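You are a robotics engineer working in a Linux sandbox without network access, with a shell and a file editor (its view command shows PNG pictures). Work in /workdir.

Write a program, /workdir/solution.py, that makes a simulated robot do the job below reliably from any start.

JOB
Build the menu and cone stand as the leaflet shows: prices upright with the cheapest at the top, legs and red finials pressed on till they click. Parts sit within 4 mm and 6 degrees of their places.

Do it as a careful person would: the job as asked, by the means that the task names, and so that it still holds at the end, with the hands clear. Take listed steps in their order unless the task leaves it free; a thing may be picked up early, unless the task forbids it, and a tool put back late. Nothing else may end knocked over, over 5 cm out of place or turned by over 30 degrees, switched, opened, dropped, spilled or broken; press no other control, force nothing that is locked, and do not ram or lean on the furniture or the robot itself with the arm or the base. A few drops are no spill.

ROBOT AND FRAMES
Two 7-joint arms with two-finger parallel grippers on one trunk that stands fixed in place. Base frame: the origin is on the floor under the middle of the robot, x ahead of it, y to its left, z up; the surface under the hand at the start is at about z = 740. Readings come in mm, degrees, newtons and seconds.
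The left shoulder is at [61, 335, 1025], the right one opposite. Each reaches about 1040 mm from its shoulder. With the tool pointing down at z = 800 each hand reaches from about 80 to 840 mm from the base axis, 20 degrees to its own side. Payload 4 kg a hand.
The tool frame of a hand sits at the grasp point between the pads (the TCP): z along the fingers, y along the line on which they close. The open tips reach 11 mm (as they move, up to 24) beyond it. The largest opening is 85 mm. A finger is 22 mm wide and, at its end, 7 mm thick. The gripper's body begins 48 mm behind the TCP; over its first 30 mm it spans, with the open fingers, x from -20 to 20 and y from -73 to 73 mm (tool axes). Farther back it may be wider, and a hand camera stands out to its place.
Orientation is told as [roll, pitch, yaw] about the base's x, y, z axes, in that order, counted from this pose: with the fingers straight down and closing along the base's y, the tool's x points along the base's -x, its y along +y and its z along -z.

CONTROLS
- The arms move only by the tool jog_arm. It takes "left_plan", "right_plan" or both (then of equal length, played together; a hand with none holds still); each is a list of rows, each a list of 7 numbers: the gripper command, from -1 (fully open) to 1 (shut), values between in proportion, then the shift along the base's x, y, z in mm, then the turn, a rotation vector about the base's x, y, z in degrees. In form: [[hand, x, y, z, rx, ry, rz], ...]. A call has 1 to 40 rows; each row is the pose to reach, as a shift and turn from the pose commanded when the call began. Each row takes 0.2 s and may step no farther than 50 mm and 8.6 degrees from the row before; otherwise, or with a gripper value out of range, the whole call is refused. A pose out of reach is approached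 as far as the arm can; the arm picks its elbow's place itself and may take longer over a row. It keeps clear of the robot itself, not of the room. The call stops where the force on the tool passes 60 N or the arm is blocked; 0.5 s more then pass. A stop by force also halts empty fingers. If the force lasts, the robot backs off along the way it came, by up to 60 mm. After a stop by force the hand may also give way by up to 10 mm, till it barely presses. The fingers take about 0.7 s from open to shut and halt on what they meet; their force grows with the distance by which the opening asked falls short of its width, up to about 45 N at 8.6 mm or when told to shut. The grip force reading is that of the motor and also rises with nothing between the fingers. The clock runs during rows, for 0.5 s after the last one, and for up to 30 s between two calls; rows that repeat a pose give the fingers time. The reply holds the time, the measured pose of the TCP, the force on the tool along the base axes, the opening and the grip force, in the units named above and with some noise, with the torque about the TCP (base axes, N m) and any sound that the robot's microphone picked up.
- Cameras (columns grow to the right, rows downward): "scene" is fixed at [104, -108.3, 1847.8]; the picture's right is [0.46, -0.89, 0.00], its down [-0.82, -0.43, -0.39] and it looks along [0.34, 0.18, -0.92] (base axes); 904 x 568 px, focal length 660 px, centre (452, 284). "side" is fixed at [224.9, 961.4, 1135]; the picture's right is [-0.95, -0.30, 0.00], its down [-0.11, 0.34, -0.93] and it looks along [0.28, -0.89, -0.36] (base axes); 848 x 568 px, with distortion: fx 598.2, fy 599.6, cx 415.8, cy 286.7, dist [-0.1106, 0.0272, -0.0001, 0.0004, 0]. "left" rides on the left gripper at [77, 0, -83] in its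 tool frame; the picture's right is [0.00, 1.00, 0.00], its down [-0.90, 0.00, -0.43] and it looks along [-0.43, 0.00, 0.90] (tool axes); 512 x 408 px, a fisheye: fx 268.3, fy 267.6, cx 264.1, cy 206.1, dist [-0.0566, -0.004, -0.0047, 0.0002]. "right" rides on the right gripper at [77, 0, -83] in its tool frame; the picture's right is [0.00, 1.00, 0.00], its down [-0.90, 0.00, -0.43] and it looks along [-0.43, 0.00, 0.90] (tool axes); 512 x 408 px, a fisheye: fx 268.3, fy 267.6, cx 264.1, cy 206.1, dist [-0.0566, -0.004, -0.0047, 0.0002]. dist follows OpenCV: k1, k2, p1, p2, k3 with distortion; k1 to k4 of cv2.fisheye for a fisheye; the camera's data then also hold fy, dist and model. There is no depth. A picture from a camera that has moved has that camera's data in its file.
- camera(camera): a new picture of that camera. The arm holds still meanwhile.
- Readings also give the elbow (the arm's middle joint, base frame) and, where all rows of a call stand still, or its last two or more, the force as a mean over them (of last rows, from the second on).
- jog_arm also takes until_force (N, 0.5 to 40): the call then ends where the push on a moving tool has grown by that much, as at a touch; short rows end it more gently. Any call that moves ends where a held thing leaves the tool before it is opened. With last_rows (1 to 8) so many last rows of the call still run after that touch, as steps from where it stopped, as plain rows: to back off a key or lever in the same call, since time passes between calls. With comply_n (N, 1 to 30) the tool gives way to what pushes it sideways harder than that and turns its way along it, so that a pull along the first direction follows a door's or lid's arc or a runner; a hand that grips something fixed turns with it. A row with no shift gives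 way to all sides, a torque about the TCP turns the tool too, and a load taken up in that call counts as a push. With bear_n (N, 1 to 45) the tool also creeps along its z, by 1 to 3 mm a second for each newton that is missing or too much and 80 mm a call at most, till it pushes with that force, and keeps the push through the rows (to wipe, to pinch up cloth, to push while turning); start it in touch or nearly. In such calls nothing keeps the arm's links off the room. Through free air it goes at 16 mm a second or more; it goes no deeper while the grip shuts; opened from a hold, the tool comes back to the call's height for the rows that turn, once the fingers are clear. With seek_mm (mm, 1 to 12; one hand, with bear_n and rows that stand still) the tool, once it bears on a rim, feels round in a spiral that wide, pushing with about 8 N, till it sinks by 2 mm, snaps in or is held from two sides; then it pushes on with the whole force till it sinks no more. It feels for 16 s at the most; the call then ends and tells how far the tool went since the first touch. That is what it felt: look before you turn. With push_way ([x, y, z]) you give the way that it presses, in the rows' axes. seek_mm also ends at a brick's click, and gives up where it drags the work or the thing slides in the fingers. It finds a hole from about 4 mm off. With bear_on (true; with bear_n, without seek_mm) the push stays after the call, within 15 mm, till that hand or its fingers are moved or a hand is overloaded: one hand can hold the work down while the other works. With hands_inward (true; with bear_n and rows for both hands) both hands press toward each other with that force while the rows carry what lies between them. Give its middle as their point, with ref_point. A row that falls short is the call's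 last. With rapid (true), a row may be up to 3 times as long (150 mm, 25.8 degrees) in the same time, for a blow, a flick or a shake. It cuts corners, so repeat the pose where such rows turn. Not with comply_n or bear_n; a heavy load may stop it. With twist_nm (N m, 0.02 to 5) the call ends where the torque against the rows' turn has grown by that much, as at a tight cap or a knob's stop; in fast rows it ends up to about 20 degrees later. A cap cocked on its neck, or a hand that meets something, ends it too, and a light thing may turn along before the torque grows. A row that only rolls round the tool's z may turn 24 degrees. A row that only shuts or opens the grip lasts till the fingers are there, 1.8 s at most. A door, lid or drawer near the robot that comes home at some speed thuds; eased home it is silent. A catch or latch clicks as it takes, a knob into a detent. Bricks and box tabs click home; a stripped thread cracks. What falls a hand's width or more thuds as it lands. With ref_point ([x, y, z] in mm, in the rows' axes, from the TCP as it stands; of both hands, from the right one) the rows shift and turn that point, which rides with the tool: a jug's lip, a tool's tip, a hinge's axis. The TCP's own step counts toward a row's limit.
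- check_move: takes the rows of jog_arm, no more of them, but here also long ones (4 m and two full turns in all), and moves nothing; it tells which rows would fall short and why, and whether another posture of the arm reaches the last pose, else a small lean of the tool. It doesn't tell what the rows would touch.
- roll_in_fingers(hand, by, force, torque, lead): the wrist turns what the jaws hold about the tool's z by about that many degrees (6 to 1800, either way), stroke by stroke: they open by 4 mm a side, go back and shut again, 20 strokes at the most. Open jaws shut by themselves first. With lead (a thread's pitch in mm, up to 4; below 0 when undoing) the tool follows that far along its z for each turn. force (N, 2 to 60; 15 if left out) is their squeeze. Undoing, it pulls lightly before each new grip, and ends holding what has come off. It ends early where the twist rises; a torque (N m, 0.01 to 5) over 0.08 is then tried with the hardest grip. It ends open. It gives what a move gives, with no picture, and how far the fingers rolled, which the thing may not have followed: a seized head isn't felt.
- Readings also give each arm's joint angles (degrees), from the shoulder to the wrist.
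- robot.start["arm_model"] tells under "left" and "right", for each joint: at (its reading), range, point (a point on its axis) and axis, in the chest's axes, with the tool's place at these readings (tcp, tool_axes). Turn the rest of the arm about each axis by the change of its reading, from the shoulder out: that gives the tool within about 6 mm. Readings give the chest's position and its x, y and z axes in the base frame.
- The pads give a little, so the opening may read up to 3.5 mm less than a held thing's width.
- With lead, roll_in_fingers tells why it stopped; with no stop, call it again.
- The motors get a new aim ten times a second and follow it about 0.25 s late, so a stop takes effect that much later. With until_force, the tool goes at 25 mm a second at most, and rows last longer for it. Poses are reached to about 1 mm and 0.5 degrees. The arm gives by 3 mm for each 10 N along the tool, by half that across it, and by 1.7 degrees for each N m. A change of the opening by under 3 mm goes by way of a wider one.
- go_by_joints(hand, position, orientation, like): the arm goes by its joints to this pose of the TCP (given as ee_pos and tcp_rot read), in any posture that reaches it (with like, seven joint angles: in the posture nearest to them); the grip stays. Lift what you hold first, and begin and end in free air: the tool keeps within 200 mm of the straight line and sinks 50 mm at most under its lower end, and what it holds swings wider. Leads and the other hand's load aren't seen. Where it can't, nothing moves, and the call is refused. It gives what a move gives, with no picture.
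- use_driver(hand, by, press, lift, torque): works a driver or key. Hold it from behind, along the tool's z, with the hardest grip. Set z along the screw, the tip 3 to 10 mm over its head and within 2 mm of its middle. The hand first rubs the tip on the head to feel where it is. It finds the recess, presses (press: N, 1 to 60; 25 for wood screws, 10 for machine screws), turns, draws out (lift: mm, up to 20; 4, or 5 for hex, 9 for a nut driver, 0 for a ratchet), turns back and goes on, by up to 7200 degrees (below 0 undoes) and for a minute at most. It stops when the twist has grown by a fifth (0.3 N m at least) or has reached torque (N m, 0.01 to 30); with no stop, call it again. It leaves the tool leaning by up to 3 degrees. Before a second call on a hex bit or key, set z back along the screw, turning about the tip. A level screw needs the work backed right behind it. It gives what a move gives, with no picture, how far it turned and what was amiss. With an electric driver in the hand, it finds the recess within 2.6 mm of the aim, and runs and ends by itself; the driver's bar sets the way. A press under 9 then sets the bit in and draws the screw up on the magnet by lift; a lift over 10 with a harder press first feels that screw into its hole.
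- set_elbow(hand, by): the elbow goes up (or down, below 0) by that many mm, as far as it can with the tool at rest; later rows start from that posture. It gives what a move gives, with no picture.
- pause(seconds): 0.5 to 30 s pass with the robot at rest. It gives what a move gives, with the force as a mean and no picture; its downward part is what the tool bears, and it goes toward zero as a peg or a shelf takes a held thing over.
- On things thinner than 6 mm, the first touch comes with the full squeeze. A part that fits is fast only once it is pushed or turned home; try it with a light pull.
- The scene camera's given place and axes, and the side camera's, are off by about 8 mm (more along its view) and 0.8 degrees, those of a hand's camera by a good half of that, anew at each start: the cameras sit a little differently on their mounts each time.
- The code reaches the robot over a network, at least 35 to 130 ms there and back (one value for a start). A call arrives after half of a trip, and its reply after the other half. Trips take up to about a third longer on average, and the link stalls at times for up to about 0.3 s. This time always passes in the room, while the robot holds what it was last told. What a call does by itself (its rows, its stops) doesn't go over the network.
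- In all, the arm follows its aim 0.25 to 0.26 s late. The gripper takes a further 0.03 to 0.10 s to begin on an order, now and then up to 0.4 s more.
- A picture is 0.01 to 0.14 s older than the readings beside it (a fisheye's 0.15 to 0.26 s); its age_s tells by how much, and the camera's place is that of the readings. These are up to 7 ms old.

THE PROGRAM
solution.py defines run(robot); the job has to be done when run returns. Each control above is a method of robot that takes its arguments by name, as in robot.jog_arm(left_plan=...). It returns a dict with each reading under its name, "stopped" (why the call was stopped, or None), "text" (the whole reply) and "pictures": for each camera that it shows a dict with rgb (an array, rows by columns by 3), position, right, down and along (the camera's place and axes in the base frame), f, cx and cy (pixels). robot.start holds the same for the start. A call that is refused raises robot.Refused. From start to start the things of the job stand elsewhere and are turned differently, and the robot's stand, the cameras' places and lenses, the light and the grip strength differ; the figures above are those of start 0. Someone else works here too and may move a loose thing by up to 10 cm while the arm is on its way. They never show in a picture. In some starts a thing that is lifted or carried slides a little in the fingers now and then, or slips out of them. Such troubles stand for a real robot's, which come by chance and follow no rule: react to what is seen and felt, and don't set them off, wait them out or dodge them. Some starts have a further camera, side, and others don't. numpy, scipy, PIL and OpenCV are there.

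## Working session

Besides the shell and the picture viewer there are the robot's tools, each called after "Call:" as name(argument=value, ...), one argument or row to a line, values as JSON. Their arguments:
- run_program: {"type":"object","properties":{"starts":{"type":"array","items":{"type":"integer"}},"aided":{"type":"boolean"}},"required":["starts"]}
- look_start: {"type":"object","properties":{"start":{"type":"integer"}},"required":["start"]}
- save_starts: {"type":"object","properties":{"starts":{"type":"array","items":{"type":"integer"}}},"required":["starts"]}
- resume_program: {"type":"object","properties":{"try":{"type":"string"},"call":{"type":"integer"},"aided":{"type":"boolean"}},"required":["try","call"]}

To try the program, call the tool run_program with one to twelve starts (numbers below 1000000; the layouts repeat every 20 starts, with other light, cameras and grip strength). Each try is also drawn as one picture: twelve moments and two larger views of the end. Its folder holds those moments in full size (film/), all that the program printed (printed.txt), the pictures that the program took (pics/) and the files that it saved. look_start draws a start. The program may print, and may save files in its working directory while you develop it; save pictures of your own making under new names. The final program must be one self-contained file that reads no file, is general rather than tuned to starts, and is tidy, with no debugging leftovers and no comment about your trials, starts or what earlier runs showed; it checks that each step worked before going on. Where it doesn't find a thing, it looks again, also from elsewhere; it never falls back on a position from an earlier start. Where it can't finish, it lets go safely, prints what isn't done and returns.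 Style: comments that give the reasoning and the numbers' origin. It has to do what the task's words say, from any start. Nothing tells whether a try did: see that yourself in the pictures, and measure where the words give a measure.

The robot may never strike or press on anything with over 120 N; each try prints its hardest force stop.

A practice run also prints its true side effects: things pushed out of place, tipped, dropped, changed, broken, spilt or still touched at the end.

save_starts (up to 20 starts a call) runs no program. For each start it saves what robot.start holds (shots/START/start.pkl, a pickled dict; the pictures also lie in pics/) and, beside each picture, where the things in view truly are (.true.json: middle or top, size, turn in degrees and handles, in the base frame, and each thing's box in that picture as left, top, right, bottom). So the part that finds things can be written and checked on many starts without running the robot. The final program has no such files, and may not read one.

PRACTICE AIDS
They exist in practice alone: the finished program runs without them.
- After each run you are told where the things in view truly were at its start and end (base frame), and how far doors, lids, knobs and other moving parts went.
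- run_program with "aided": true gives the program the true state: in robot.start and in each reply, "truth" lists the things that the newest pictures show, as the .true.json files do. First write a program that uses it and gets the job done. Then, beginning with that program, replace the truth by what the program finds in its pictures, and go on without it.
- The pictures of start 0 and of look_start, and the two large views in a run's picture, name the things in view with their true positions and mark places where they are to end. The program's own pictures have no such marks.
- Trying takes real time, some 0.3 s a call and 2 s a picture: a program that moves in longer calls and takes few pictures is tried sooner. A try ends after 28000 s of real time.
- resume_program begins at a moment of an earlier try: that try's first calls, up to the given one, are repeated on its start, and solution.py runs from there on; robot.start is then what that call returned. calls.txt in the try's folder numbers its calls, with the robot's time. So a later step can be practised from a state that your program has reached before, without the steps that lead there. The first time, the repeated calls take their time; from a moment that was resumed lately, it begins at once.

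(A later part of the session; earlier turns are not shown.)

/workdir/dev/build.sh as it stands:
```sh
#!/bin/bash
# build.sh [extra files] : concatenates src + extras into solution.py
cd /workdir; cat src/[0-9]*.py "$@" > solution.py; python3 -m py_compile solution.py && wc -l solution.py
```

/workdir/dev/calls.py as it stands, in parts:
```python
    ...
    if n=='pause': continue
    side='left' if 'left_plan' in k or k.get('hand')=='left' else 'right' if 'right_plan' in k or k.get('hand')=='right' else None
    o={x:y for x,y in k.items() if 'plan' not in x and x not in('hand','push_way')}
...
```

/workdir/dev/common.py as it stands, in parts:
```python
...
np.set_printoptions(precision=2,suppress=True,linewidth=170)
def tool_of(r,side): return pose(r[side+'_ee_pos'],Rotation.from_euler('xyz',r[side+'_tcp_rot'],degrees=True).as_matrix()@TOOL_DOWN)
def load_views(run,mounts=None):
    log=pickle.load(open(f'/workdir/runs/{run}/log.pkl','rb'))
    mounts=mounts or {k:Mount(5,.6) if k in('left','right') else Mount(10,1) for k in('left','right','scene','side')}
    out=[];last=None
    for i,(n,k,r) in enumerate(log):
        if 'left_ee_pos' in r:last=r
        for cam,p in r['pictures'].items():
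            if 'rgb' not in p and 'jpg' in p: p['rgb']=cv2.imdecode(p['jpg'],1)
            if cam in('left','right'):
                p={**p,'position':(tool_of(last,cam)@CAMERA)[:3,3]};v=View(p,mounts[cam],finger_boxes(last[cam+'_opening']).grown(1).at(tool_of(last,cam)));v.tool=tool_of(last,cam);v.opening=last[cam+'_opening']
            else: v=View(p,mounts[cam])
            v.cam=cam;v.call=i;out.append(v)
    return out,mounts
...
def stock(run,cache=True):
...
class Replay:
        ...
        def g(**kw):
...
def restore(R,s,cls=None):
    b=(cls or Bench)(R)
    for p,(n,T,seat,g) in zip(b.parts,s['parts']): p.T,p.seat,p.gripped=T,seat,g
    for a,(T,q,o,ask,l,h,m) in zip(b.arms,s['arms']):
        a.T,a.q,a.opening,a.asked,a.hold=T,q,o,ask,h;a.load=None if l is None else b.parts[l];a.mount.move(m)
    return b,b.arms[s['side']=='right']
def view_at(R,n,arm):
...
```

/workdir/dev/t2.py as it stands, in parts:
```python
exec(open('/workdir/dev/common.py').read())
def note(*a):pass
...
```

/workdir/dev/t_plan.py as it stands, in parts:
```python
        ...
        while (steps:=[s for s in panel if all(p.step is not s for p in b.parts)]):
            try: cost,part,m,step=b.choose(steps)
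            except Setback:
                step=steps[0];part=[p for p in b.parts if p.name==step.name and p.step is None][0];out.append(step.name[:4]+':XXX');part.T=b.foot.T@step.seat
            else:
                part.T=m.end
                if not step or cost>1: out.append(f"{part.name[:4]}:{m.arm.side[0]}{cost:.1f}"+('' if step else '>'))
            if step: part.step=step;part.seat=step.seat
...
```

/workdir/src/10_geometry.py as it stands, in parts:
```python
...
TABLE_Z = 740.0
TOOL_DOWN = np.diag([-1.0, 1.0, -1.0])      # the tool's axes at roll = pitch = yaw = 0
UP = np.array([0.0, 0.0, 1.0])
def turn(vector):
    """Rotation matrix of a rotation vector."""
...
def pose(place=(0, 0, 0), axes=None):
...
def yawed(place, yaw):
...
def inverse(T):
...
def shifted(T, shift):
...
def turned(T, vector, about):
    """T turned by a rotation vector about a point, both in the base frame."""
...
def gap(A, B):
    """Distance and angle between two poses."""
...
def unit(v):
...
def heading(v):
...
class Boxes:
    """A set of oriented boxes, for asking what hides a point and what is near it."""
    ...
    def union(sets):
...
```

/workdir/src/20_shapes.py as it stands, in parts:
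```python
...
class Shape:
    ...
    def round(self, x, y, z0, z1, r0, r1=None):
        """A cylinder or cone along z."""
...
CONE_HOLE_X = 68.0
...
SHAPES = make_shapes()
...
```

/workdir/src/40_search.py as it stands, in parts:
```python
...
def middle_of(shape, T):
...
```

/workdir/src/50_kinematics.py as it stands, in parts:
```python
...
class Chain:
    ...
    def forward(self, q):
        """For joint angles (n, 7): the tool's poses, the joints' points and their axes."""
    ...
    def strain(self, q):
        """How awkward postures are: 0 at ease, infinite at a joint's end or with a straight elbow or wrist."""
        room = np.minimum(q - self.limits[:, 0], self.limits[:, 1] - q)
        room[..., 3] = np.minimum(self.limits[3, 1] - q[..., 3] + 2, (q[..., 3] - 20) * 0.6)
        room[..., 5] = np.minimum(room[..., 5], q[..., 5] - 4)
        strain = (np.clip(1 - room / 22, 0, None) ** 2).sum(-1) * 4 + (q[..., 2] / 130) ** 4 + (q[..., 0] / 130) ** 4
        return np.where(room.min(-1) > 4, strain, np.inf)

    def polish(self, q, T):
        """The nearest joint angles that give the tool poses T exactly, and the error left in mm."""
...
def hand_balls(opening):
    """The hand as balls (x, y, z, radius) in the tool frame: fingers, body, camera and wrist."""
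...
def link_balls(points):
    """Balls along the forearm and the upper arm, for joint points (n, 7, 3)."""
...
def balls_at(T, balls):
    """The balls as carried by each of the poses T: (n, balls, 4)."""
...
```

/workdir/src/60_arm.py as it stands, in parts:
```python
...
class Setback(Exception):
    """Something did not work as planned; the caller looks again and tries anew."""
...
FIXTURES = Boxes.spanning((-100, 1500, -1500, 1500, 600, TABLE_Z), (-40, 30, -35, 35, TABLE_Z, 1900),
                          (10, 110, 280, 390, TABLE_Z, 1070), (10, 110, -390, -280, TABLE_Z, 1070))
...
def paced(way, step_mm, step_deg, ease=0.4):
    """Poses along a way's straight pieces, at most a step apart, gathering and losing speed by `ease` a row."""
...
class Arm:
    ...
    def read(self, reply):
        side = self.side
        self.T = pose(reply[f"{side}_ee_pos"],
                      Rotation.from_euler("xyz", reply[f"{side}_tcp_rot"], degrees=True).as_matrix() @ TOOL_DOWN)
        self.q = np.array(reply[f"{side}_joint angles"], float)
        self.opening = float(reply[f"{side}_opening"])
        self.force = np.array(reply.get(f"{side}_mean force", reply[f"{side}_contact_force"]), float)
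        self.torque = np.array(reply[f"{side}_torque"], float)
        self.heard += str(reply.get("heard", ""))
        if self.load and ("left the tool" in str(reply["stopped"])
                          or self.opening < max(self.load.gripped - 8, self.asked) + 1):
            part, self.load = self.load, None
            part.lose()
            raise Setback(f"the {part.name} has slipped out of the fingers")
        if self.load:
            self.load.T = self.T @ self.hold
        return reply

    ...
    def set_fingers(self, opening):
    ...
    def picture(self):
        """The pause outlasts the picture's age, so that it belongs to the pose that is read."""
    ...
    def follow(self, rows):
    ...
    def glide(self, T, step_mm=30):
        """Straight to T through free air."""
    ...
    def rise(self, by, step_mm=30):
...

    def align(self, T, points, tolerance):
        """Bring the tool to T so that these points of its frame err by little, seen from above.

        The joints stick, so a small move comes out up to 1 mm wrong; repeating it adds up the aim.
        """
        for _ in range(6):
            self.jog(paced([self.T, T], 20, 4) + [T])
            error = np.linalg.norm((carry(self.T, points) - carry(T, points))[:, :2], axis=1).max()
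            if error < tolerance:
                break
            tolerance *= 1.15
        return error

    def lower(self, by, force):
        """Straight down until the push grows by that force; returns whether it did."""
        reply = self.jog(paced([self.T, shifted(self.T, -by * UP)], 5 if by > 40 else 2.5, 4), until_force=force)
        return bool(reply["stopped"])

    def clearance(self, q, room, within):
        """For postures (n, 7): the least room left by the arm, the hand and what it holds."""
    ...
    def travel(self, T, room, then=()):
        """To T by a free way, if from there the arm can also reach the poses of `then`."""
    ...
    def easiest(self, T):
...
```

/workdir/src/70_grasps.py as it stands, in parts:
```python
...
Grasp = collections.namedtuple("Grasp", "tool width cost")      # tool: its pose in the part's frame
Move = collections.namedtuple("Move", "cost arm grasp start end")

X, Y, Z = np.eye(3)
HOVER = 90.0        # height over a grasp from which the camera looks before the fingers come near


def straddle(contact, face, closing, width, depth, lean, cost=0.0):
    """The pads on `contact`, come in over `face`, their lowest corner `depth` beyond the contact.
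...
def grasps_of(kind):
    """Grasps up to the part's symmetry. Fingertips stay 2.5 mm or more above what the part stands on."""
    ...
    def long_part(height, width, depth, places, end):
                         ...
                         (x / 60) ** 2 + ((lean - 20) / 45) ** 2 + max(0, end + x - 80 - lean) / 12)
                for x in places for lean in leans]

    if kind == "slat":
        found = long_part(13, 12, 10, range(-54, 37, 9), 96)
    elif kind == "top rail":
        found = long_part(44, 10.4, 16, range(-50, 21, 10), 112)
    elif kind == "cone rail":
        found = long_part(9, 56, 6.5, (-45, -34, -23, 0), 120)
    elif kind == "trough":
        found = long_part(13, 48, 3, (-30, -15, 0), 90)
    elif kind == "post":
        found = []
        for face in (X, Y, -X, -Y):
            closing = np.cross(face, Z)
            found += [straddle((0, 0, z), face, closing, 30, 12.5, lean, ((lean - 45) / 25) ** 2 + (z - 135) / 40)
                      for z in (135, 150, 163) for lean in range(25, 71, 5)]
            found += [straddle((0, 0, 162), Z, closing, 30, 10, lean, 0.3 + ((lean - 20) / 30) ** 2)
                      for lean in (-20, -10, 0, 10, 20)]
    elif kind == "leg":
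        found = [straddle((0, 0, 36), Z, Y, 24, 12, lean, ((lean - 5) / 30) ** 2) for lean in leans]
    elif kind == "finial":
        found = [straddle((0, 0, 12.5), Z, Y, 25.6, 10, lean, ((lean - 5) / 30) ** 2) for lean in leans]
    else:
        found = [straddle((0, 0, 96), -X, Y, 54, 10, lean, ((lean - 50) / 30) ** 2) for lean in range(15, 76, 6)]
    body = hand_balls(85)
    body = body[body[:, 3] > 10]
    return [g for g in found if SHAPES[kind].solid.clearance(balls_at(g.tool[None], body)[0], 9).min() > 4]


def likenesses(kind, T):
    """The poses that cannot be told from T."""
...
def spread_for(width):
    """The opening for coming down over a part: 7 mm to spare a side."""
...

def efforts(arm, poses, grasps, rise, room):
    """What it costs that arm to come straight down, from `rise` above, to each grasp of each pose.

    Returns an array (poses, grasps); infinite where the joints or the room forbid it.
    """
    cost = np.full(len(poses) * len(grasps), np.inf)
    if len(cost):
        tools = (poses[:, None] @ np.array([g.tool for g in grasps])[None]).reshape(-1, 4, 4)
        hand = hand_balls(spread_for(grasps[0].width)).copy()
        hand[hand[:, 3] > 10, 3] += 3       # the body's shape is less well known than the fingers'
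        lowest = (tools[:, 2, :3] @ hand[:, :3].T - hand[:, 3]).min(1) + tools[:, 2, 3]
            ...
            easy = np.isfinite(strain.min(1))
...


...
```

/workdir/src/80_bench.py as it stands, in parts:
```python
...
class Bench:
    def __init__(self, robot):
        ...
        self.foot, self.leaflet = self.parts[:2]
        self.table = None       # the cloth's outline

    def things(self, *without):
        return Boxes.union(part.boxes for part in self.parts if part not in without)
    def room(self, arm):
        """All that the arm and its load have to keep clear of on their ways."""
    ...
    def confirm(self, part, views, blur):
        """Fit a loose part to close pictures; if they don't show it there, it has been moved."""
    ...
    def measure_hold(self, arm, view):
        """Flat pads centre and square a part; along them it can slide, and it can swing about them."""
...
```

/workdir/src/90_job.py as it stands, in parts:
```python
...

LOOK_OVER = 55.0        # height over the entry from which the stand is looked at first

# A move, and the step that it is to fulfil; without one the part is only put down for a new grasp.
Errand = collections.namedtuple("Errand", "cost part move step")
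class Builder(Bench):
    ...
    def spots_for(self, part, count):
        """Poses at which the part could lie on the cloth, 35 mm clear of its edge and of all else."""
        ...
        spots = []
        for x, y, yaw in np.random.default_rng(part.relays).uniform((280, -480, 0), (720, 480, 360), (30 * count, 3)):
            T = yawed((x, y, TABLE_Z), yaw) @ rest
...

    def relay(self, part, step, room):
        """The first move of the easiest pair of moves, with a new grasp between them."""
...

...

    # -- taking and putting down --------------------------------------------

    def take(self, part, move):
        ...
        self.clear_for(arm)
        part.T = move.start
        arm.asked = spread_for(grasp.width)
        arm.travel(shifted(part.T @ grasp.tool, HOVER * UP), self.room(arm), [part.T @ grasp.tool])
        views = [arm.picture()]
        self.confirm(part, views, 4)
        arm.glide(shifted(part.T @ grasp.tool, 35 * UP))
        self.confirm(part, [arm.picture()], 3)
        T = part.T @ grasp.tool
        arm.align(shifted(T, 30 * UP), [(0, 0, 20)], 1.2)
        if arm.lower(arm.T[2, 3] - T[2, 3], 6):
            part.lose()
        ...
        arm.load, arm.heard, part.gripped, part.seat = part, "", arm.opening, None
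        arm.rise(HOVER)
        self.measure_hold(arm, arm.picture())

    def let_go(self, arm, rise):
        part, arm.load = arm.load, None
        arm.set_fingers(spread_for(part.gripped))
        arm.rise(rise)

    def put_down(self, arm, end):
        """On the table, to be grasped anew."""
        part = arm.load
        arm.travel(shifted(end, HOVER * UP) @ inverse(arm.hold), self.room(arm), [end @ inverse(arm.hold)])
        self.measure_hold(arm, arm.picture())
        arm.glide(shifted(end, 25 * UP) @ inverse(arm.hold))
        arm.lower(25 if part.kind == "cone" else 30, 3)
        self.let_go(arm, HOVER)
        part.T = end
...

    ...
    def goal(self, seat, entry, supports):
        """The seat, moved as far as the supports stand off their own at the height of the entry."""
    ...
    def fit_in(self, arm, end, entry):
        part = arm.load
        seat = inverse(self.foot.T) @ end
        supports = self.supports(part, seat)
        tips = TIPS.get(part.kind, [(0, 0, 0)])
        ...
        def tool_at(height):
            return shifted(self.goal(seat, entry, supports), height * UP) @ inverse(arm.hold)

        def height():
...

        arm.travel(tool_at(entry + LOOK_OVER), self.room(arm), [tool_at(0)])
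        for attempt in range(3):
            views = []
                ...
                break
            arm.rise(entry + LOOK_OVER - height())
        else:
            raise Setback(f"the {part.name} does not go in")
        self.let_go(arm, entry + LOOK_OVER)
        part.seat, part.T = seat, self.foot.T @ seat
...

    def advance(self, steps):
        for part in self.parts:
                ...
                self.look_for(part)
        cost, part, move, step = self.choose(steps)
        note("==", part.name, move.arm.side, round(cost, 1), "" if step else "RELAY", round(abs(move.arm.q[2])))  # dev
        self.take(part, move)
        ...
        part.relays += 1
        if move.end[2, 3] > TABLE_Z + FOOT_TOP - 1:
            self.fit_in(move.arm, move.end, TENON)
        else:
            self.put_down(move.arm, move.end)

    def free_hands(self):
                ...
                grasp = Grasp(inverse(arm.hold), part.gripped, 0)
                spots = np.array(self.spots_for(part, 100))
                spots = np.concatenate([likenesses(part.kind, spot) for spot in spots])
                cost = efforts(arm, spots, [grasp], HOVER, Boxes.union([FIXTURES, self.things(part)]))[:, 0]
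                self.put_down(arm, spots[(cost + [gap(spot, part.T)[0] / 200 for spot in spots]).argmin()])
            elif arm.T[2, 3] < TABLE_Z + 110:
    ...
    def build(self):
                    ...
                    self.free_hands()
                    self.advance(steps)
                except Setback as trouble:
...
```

View /workdir/dev/t.png

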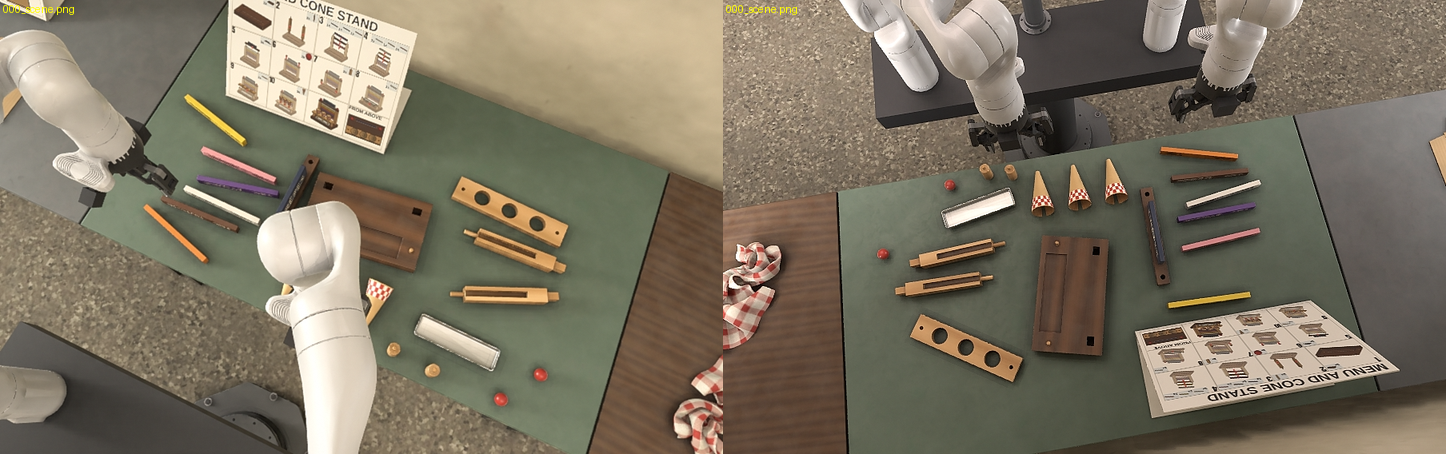

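```bash
cd /workdir && python3 - <<'EOF'
def sub(f,a,b,c=1):
    s=open(f).read(); assert a in s,(f,a); open(f,'w').write(s.replace(a,b,c))
sub('src/50_kinematics.py','(q[..., 3] - 20) * 0.6','(q[..., 3] - 10) * 0.65')
f='src/60_arm.py'
sub(f,'''    def align(self, T, points, tolerance):''','''    def hover(self, T, by, room):
        """The pose that far above T; at the edge of the reach it leans toward the shoulder."""
        T = shifted(T, by * UP)
        axis = unit(np.cross(UP, self.chain.shoulder - T[:3, 3]))
        leans = np.array([0, 6, 12, 18, 24])
        tools = np.array([turned(T, lean * axis, T[:3, 3] + 25 * T[:3, 2]) for lean in leans])
        postures, strain = self.chain.postures(tools)
        left = self.clearance(postures[np.arange(len(tools)), strain.argmin(1)], room, 12)
        return tools[np.argmin(np.minimum(strain.min(1), 20) + leans / 10 + 30 * (left < left[0] - 1))]

    def withdraw(self, straight, by, room):
        """Straight up, and then on to hover."""
        up = shifted(self.T, straight * UP)
        self.follow(paced([self.T, up, self.hover(up, by, room)], 20, 6))

    def align(self, T, points, tolerance):''')

f='src/70_grasps.py'
sub(f,'''Move = collections.namedtuple("Move", "cost arm grasp start end")
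''','''Stance = collections.namedtuple("Stance", "T tilt cost")        # the hand treats a part at T as if at T @ tilt
Move = collections.namedtuple("Move", "cost arm grasp start end")
''')
sub(f,'''HOVER = 90.0        # height over a grasp from which the camera looks before the fingers come near
''','''CLOSE = 35.0        # height over a grasp from which the hand comes straight down
HOVER = 55.0        # height over that, or over a rim to be entered, from which the camera looks first

# A long part can only be taken from straight across, which limits the reach. But it may be rolled
# a little: by the pads as they shut on it, and in its seat by the play there. Each degree
# brings the wrist 5.5 mm nearer.
TAKING_TILTS = {"slat": (5, 10), "post": (5, 10), "top rail": (6,), "cone rail": (5,), "trough": (4,)}
SETTING_TILTS = {"slat": (2, 3.5), "top rail": (3,), "cone rail": (2,)}
''')
s=open(f).read()
a=s.index('def efforts(')
s=s[:a]+'''def stances(kind, T, taking=False, setting=False):
    found = []
    for like in likenesses(kind, T):
        found.append(Stance(like, np.eye(4), 0.0))
        long_axis = Z if kind == "post" else X
        if abs(like[2, :3] @ long_axis) > 0.3:
            continue
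        for angle in (TAKING_TILTS if taking else SETTING_TILTS if setting else {}).get(kind, ()):
            # When taking, the lower finger still has to clear the table.
            lift = taking * (spread_for(grasps_of(kind)[0].width) / 2 + 7.5) * math.sin(math.radians(angle))
            about = taking * middle_of(SHAPES[kind], np.eye(4))
            found += [Stance(like, shifted(turned(np.eye(4), s * angle * long_axis, about), lift * like[2, :3]),
                             0.4 + angle / 8) for s in (-1, 1)]
    return found


def efforts(arm, places, grasps, rise, room):
    """What it costs that arm to come straight down, from `rise` above, to each grasp of each stance.

    Returns an array (stances, grasps); infinite where the joints or the room forbid it.
    """
    cost = np.full(len(places) * len(grasps), np.inf)
    if len(cost):
        poses = np.array([place.T @ place.tilt for place in places])
        tools = (poses[:, None] @ np.array([g.tool for g in grasps])[None]).reshape(-1, 4, 4)
        hand = hand_balls(spread_for(grasps[0].width)).copy()
        hand[hand[:, 3] > 10, 3] += 3       # the body's shape is less well known than the fingers'
        lowest = (tools[:, 2, :3] @ hand[:, :3].T - hand[:, 3]).min(1) + tools[:, 2, 3]
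        tried = np.flatnonzero((tools[:, 2, 2] < -0.17) & (lowest > TABLE_Z))
        for some in np.array_split(tried, len(tried) // 500 + 1) if len(tried) else []:
            low, low_strain = arm.chain.postures(tools[some])
            high, high_strain = arm.chain.postures(tools[some] + pose(rise * UP) - np.eye(4))
            strain = np.where(abs(high - low)[..., 4:].max(2) < 70, (low_strain + high_strain) / 2, np.inf)
            easy = np.isfinite(strain.min(1))
            if not easy.any():
                continue
            q, some = low[np.arange(len(low)), strain.argmin(1)][easy], some[easy]
            balls = np.concatenate([balls_at(tools[some], hand), link_balls(arm.chain.forward(q)[1])], 1)
            # The fingertips are meant to come close to what lies below, so the room at the sides
            # is judged a little higher up.
            below, beside = (room.clearance((balls + [0, 0, up, 0]).reshape(-1, 4), 10).reshape(len(q), -1).min(1)
                             for up in (0, 8))
            cost[some] = strain.min(1)[easy] + np.where((below > 0.8) & (beside > 2.5),
                                                        (np.clip(9 - beside, 0, None) / 4) ** 2, np.inf)
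    return cost.reshape(len(places), len(grasps)) + np.array([place.cost for place in places])[:, None]


def moves_between(arms, kind, starts, ends, rise, room):
    """The ways to carry a part from one of these stances to one of those in a single grasp."""
    moves = []
    for arm in arms:
        taking = efforts(arm, starts, grasps_of(kind), CLOSE, room)
        usable = np.flatnonzero(np.isfinite(taking.min(0)))
        grasps, taking = [grasps_of(kind)[i] for i in usable], taking[:, usable]
        setting = efforts(arm, ends, grasps, rise, room)
        moves += [Move(taking[:, i].min() + setting[:, i].min() + grasp.cost, arm, grasp,
                       starts[taking[:, i].argmin()], ends[setting[:, i].argmin()]) for i, grasp in enumerate(grasps)]
    return [move for move in moves if np.isfinite(move.cost)]


def link_costs(arms, kind, places, rise, spots, room):
    """For each of many spots, about what the easiest move between it and one of those stances costs."""
    grasps = grasps_of(kind)
    on_spots = [stance for spot in spots for stance in stances(kind, spot)]
    best = np.full(len(spots), np.inf)
    for arm in arms:
        there = efforts(arm, places, grasps, rise, room).min(0) + [g.cost for g in grasps]
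        order = [i for i in np.argsort(there) if np.isfinite(there[i])]
        order = order[:3] + order[3::len(order) // 8 + 1]       # the best grasps, and a spread of the rest
        if order:
            here = efforts(arm, on_spots, [grasps[i] for i in order], CLOSE, room) + there[order]
            best = np.minimum(best, here.reshape(len(spots), -1).min(1))
    return best
'''
open(f,'w').write(s)

f='src/90_job.py'
s=open(f).read()
a=s.index('    def relay(self'); b=s.index('    # -- taking and putting down')
s=s[:a]+'''    def relays(self, part, step, room):
        """First moves of the easiest pairs of moves, with a new grasp between them."""
        end = self.foot.T @ step.seat
        spots = self.spots_for(part, 150)
        if part.kind == "post":     # stood in its socket back to front, a post can be taken from above
            spots.append(end @ yawed((0, 0, 0), 180))
        if not spots:
            return []
        starts = stances(part.kind, part.T, taking=True)
        second = link_costs(self.arms, part.kind, stances(part.kind, end, setting=True), step.entry + 10, spots, room)
        i = (second + link_costs(self.arms, part.kind, starts, CLOSE, spots, room)).argmin()
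        # Each further grasp is a chance for a mishap, so it has to be well worth it.
        return [Errand(move.cost + second[i] + 2 + 3 * part.relays, part, move, None)
                for move in moves_between(self.arms, part.kind, starts, stances(part.kind, spots[i]), CLOSE, room)
                if np.isfinite(second[i])]

    def choose(self, steps, whim):
        """The easiest errand toward one of these steps; with some whim, now and then another one."""
        pairs = [(part, step, Boxes.union([FIXTURES, self.things(part)])) for step in steps for part in self.parts
                 if part.name == step.name and part.step is None and part.T is not None]
        errands = [Errand(move.cost, part, move, step) for part, step, room in pairs for move in moves_between(
            self.arms, part.kind, stances(part.kind, part.T, taking=True),
            stances(part.kind, self.foot.T @ step.seat, setting=True), step.entry + 10, room)]
        if all(errand.cost > 2.5 for errand in errands):
            errands += [errand for pair in pairs for errand in self.relays(*pair)]
        if not errands:
            raise Setback(f"no hand can bring the {steps[0].name} to its place")
        return min(errands, key=lambda errand: errand.cost + whim * self.dice.random())

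'''+s[b:]
open(f,'w').write(s)
sub(f,'np.random.default_rng(part.relays).uniform','self.dice.uniform')
sub('src/80_bench.py','''        self.table = None       # the cloth's outline
''','''        self.table = None       # the cloth's outline
        self.dice = np.random.default_rng(0)
''')
sub('dev/t_plan.py','b.choose(steps)','b.choose(steps,0)')
sub('dev/t_plan.py','part.T=m.end','part.T=m.end.T')
sub('dev/t_plan.py',"out.append(step.name[:4]+':XXX')","out.append(step.name+':XXX')")
sub('dev/t_plan.py','''{cost:.1f}"+''','''{cost:.1f}"+'t'*(m.start.cost>0)+'T'*(m.end.cost>0)+''')
EOF
export OMP_NUM_THREADS=1 OPENBLAS_NUM_THREADS=1
python3 dev/t_plan.py  006_start8 006_start19 006_start1 006_start13 > /tmp/a 2>&1 & python3 dev/t_plan.py 007_start16 007_start2 007_start3 006_start7 > /tmp/b 2>&1; wait; cat /tmp/a /tmp/b
```

```text
start8 post:r3.0> yell:l1.5t fini:r1.8 cone:r2.8> 33
start19 post:r2.2> cone:r2.3> 34
start1 pink:r1.3t yell:r2.2t cone:r1.1 21
start13 post:r2.7t purp:r1.1 yell:l2.3 cone:l1.4 23
start16 post:r9.0t> post:l2.1 pink:r4.0tT brow:r1.4T purp:r1.8 oran:r1.3T yell:l1.2 fini:r1.0 cone rail:XXX 38
start2 brow:l1.6 cone:r2.9> cone:l1.4 56
start3 cone:XXX 37
start7 cone:l2.9> 32
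```

```bash
cd /workdir && sed -i 's/for lean in range(15, 76, 6)\]/for lean in range(-21, 76, 6)]/' src/70_grasps.py && cat > dev/t3.py <<'EOF'
__name__='x';exec(open('/workdir/dev/t2.py').read())
for run in('007_start16','006_start13'):
  b=stock(run)
  for p in b.parts:
    if p.kind in('post','cone rail'):
        print(p.name,middle_of(p.shape,p.T).round(),round(heading(p.T[:3,2 if p.kind=='post' else 0])))
        G=grasps_of(p.kind);st=stances(p.kind,p.T,taking=True)
        for arm in b.arms:
            e=efforts(arm,st,G,CLOSE,Boxes.union([FIXTURES,b.things(p)]));i,j=np.unravel_index((e+[g.cost for g in G]).argmin(),e.shape)
            tools=np.array([s.T@s.tilt@g.tool for s in st for g in G]);d=np.linalg.norm(tools[:,:3,3]-arm.chain.hand*tools[:,:3,2]-arm.chain.shoulder,axis=1)
            print('  ',arm.side,round(e[i,j],1),round(G[j].cost,1),st[i].cost,'min wrist dist',d.min().round(), arm.easiest(st[i].T@st[i].tilt@G[j].tool).round())
EOF
python3 dev/t3.py;python3 dev/t_plan.py 007_start3 007_start2
```

```text
cone rail [ 836. -407.  748.] 87
   left inf 5.3 0.0 min wrist dist 905.0 [ 52.  91.   0.   0.  28. 118.  47.]
   right inf 5.3 0.0 min wrist dist 751.0 [-23.  92.   0.   0. -38. 102. -73.]
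post [ 645. -461.  755.] 113
   left 0.2 0.2 0.0 min wrist dist 634.0 [ 52.  81.  15.  39. -83.  23.  80.]
   right 0.0 0.0 0.0 min wrist dist 322.0 [  14.   55.   -0.   97.   72.   47. -141.]
post [ 750. -449.  755.] -88
   left inf 0.6 0.0 min wrist dist 1073.0 [  54.   89.    0.    0.   15.  112. -143.]
   right 2.5 0.6 1.65 min wrist dist 554.0 [-25.  76.  -0.  29. -27.  80. 125.]
cone rail [ 864. -400.  748.] 42
   left inf 5.3 0.0 min wrist dist 1054.0 [56. 91.  0.  0. 40. 94. 83.]
   right 0.0 0.2 0.0 min wrist dist 643.0 [-18.  73.  -0.  44. -46.  51.  86.]
post [ 551. -500.  755.] 90
   left 0.3 0.9 0.0 min wrist dist 628.0 [ 45.  82.   0.  34. -66.  40.  90.]
   right 0.0 0.0 0.0 min wrist dist 295.0 [  11.   56.   -0.   95.   56.   57. -145.]
post [ 639. -479.  755.] -84
   left inf 0.6 0.0 min wrist dist 1086.0 [  59.   89.    0.    0.   11.  114. -152.]
   right 0.1 0.4 0.0 min wrist dist 520.0 [-30.  73.  -0.  38. -24.  88. 131.]
start3 cone:r4.5> 46
start2 brow:l1.6 cone:r2.9> cone:l1.4 62
```

```bash
cd /workdir && python3 - <<'EOF'
def sub(f,a,b,c=1):
    s=open(f).read(); assert a in s,(f,a); open(f,'w').write(s.replace(a,b,c))
sub('src/70_grasps.py','''        found = long_part(9, 56, 6.5, (-45, -34, -23, 0), 120)
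''','''        found = long_part(9, 56, 6.5, (-45, -34, -23, 0), 120)
        # With a finger in each of two holes the hand can lean across the rail, and so reach farther.
        found += [straddle((x, 0, 9), Z, X, 40, 6.5, lean, 2 + (lean / 24) ** 2)
                  for x in (-CONE_HOLE_X / 2, CONE_HOLE_X / 2) for lean in (8, 16, 24)]
''')
f='src/90_job.py'
sub(f,'''LOOK_OVER = 55.0        # height over the entry from which the stand is looked at first

''','')
sub(f,'''        part.T = move.start
        arm.asked = spread_for(grasp.width)
        arm.travel(shifted(part.T @ grasp.tool, HOVER * UP), self.room(arm), [part.T @ grasp.tool])
        views = [arm.picture()]
        self.confirm(part, views, 4)
        arm.glide(shifted(part.T @ grasp.tool, 35 * UP))
        self.confirm(part, [arm.picture()], 3)
        T = part.T @ grasp.tool
        arm.align(shifted(T, 30 * UP), [(0, 0, 20)], 1.2)
        if arm.lower(arm.T[2, 3] - T[2, 3], 6):''','''        part.T = move.start.T
        arm.asked = spread_for(grasp.width)

        def tool_at(height):
            return shifted(part.T @ move.start.tilt @ grasp.tool, height * UP)

        arm.travel(arm.hover(tool_at(CLOSE), HOVER, self.room(arm)), self.room(arm), [tool_at(CLOSE), tool_at(0)])
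        self.confirm(part, [arm.picture()], 4)
        arm.glide(tool_at(CLOSE))
        self.confirm(part, [arm.picture()], 3)
        arm.align(tool_at(CLOSE - 5), [(0, 0, 20)], 1.2)
        if arm.lower(arm.T[2, 3] - tool_at(0)[2, 3], 6):''')
sub(f,'''        arm.rise(HOVER)
        self.measure_hold(arm, arm.picture())

    def let_go(self, arm, rise):
        part, arm.load = arm.load, None
        arm.set_fingers(spread_for(part.gripped))
        arm.rise(rise)
''','''        arm.withdraw(CLOSE, HOVER, self.room(arm))
        self.measure_hold(arm, arm.picture())

    def let_go(self, arm, rise):
        part, arm.load = arm.load, None
        arm.set_fingers(spread_for(part.gripped))
        arm.withdraw(rise, HOVER, self.room(arm))
''')
sub(f,'''        arm.travel(shifted(end, HOVER * UP) @ inverse(arm.hold), self.room(arm), [end @ inverse(arm.hold)])
''','''        T = end @ inverse(arm.hold)
        arm.travel(arm.hover(shifted(T, CLOSE * UP), HOVER, self.room(arm)), self.room(arm), [shifted(T, CLOSE * UP), T])
''')
sub(f,'self.let_go(arm, HOVER)','self.let_go(arm, CLOSE)')
sub(f,'seat = inverse(self.foot.T) @ end\n','seat = inverse(self.foot.T) @ end.T\n')
sub(f,'return shifted(self.goal(seat, entry, supports), height * UP) @ inverse(arm.hold)','return shifted(self.goal(seat, entry, supports), height * UP) @ end.tilt @ inverse(arm.hold)')
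sub(f,'''        arm.travel(tool_at(entry + LOOK_OVER), self.room(arm), [tool_at(0)])
''','''        arm.travel(arm.hover(tool_at(entry + 10), HOVER - 10, self.room(arm)), self.room(arm),
                   [tool_at(entry + 10), tool_at(0)])
''')
sub(f,'arm.rise(entry + LOOK_OVER - height())','arm.withdraw(entry + 10 - height(), HOVER - 10, self.room(arm))')
sub(f,'self.let_go(arm, entry + LOOK_OVER)','self.let_go(arm, min(entry + 10, 120))')
sub(f,'def advance(self, steps):','def advance(self, steps, whim):')
sub(f,'self.choose(steps)','self.choose(steps, whim)')
sub(f,'self.advance(steps)','self.advance(steps, 0.7 * setbacks)')
sub(f,'if move.end[2, 3] >','if move.end.T[2, 3] >')
sub(f,'self.put_down(move.arm, move.end)','self.put_down(move.arm, move.end.T)')
sub(f,'''                spots = np.array(self.spots_for(part, 100))
                spots = np.concatenate([likenesses(part.kind, spot) for spot in spots])
                cost = efforts(arm, spots, [grasp], HOVER, Boxes.union([FIXTURES, self.things(part)]))[:, 0]
                self.put_down(arm, spots[(cost + [gap(spot, part.T)[0] / 200 for spot in spots]).argmin()])''','''                spots = [stance for spot in self.spots_for(part, 100) for stance in stances(part.kind, spot)]
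                cost = efforts(arm, spots, [grasp], CLOSE, Boxes.union([FIXTURES, self.things(part)]))[:, 0]
                self.put_down(arm, spots[(cost + [gap(spot.T, part.T)[0] / 200 for spot in spots]).argmin()].T)''')
sub(f,'''                arm.rise(HOVER)

    def build''','''                arm.withdraw(CLOSE, HOVER, self.room(arm))

    def build''')
sub(f,'''"" if step else "RELAY",''','''"" if step else "RELAY", "t" * (move.start.cost > 0) + "T" * (move.end.cost > 0),''')
EOF
cat > dev/rec.py <<'EOF'


class Rec:
    """dev only: logs every call, and the program's state at every picture"""
    def __init__(s,robot):
        s._r=robot;s.log=[('start',{},robot.start)];s.start=robot.start;s.Refused=robot.Refused;s.n=0;s.snaps=[];s.bench=None
    def __getattr__(s,n):
        f=getattr(s._r,n)
        def g(**kw):
            try: r=f(**kw)
            except s.Refused as e:
                s.n+=1;s.log.append((n,kw,{'refused':str(e),'text':str(e),'pictures':{}}));raise
            s.n+=1
            c=dict(r);c['pictures']={k:{**{a:b for a,b in p.items() if a!='rgb'},'jpg':cv2.imencode('.png',np.ascontiguousarray(p['rgb']))[1]} for k,p in r['pictures'].items()}
            s.log.append((n,kw,c))
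            if n=='camera' and s.bench:
                b=s.bench
                s.snaps.append(dict(n=s.n,tag='pic',side=kw['camera'],table=b.table,parts=[(p.name,p.T,p.seat,p.gripped) for p in b.parts],
                    arms=[(a.T,a.q,a.opening,a.asked,b.parts.index(a.load) if a.load else None,a.hold,a.mount.change.copy()) for a in b.arms],
                    taken=[a.taken for a in b.arms],cloth=[a.mount.cloth for a in b.arms]))
            return r
        return g
    def save(s):
        import pickle
        pickle.dump(s.log,open('log.pkl','wb'));pickle.dump(s.snaps,open('snaps.pkl','wb'))
EOF
cat > dev/x_job.py <<'EOF'


_REC = None
_NOTES = []


def note(*a):
    np.set_printoptions(precision=1, suppress=True, linewidth=170)
    _NOTES.append(f"[{_REC.n}] " + " ".join(map(str, a)))
    if a[0] == "SETBACK":
        print(_NOTES[-1])


def run(robot):
    global _REC
    _REC = robot = Rec(robot)
    try:
        robot.bench = Builder(robot)
        robot.bench.build()
    finally:
        robot.save()
        open("notes.txt", "w").write("\n".join(_NOTES) + "\n")
EOF
python3 - <<'EOF'
s=open('/workdir/dev/common.py').read()
s=s.replace("""    return b,b.arms[s['side']=='right']""","""    for a,t,c in zip(b.arms,s.get('taken',()),s.get('cloth',())): a.taken,a.mount.cloth=t,c
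    b.table=s.get('table')
    return b,b.arms[s['side']=='right']""")
open('/workdir/dev/common.py','w').write(s)
EOF
cat > dev/t_dry.py <<'EOF'
# dry run of the executor against a perfect kinematic robot: finds crashes and planning failures
exec(open('/workdir/dev/common.py').read())
def note(*a):
    if a[0]=='SETBACK' or '-v' in sys.argv: print(*a,flush=True)
class Dry:
    class Refused(Exception): pass
    def __init__(s,b): s.b=b;s.rows=0
    def rep(s,**k):
        r={'stopped':None,**k}
        for a in s.b.arms:
            T=getattr(a,'_T',a.T);r.update({a.side+'_ee_pos':T[:3,3],a.side+'_tcp_rot':Rotation.from_matrix(T[:3,:3]@TOOL_DOWN).as_euler('xyz',degrees=True),a.side+'_joint angles':getattr(a,'_q',a.q),a.side+'_opening':getattr(a,'_o',85),a.side+'_contact_force':[0,0,0],a.side+'_torque':[0,0,0]})
        return r
    def jog_arm(s,**k):
        a=s.b.arms['right_plan' in k];rows=np.array(k[a.side+'_plan']);assert len(rows)<=40;s.rows+=len(rows)+2.5
        prev=a.T;q=a.q
        for r in rows:
            T=pose(a.T[:3,3]+r[1:4],turn(r[4:])@a.T[:3,:3]);d,g=gap(T,prev);assert d<50 and g<8.6,(d,g);prev=T
            q=a.chain.polish(q[None],T[None])[0][0]
        if 'until_force' in k and a.load and a.load.kind!='cone' and len(rows)>1: T=shifted(T,5*UP)
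        a._T=T;e=a.easiest(T);a._q=q if not np.isfinite(a.chain.strain(e)) or abs(e-q).max()>100 else a.chain.polish(e[None],T[None])[0][0]
        a._o=a.asked if a.asked>s.width else s.width
        return s.rep(heard='snap')
    def check_move(s,**k): return {}
    def set_elbow(s,**k): return s.rep()
    def pause(s,**k): return s.rep()
    width=0
class G: firmness=support=1;change=np.zeros(6);sure=True
Arm.picture=lambda s:None
Bench.confirm=lambda *a:None;Bench.measure_hold=lambda *a:G;Bench.measure_stand=lambda *a:[G];Bench.survey=lambda s:[];Bench.take_stock=lambda s,v:0
fit=lambda *a,**k:None
_take=Builder.take
def take(s,part,move): s.robot.width=move.grasp.width;_take(s,part,move)
Builder.take=take
for run in sys.argv[1:]:
    if run[0]=='-':continue
    b=stock(run);b.__class__=Builder;b.robot=Dry(b);t0=time.time()
    for a in b.arms:a.robot=b.robot
    b.build();print(run,[p.name for p in b.parts[2:] if p.step is None],'rows s',b.robot.rows*.2,round(time.time()-t0),flush=True)
EOF
export OMP_NUM_THREADS=1 OPENBLAS_NUM_THREADS=1
python3 dev/t_dry.py  006_start8 006_start19 006_start1 006_start13 > /tmp/a 2>&1 & python3 dev/t_dry.py 007_start16 007_start2 007_start3 006_start7 > /tmp/b 2>&1; wait; cat /tmp/a /tmp/b
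```

```text
006_start8 [] rows s 568.3000000000001 64
006_start19 [] rows s 584.0 72
006_start1 [] rows s 540.9 49
006_start13 [] rows s 538.6 44
007_start16 [] rows s 581.1 68
007_start2 [] rows s 579.3000000000001 108
007_start3 [] rows s 609.0 76
006_start7 [] rows s 618.2 75
```

```bash
cd /workdir && dev/build.sh dev/rec.py dev/x_job.py; df -h /workdir | tail -1; du -sh runs/008_start0
```

```text
1851 solution.py
/dev/vda        252G  2.1G   80G   3% /
84M	runs/008_start0
```

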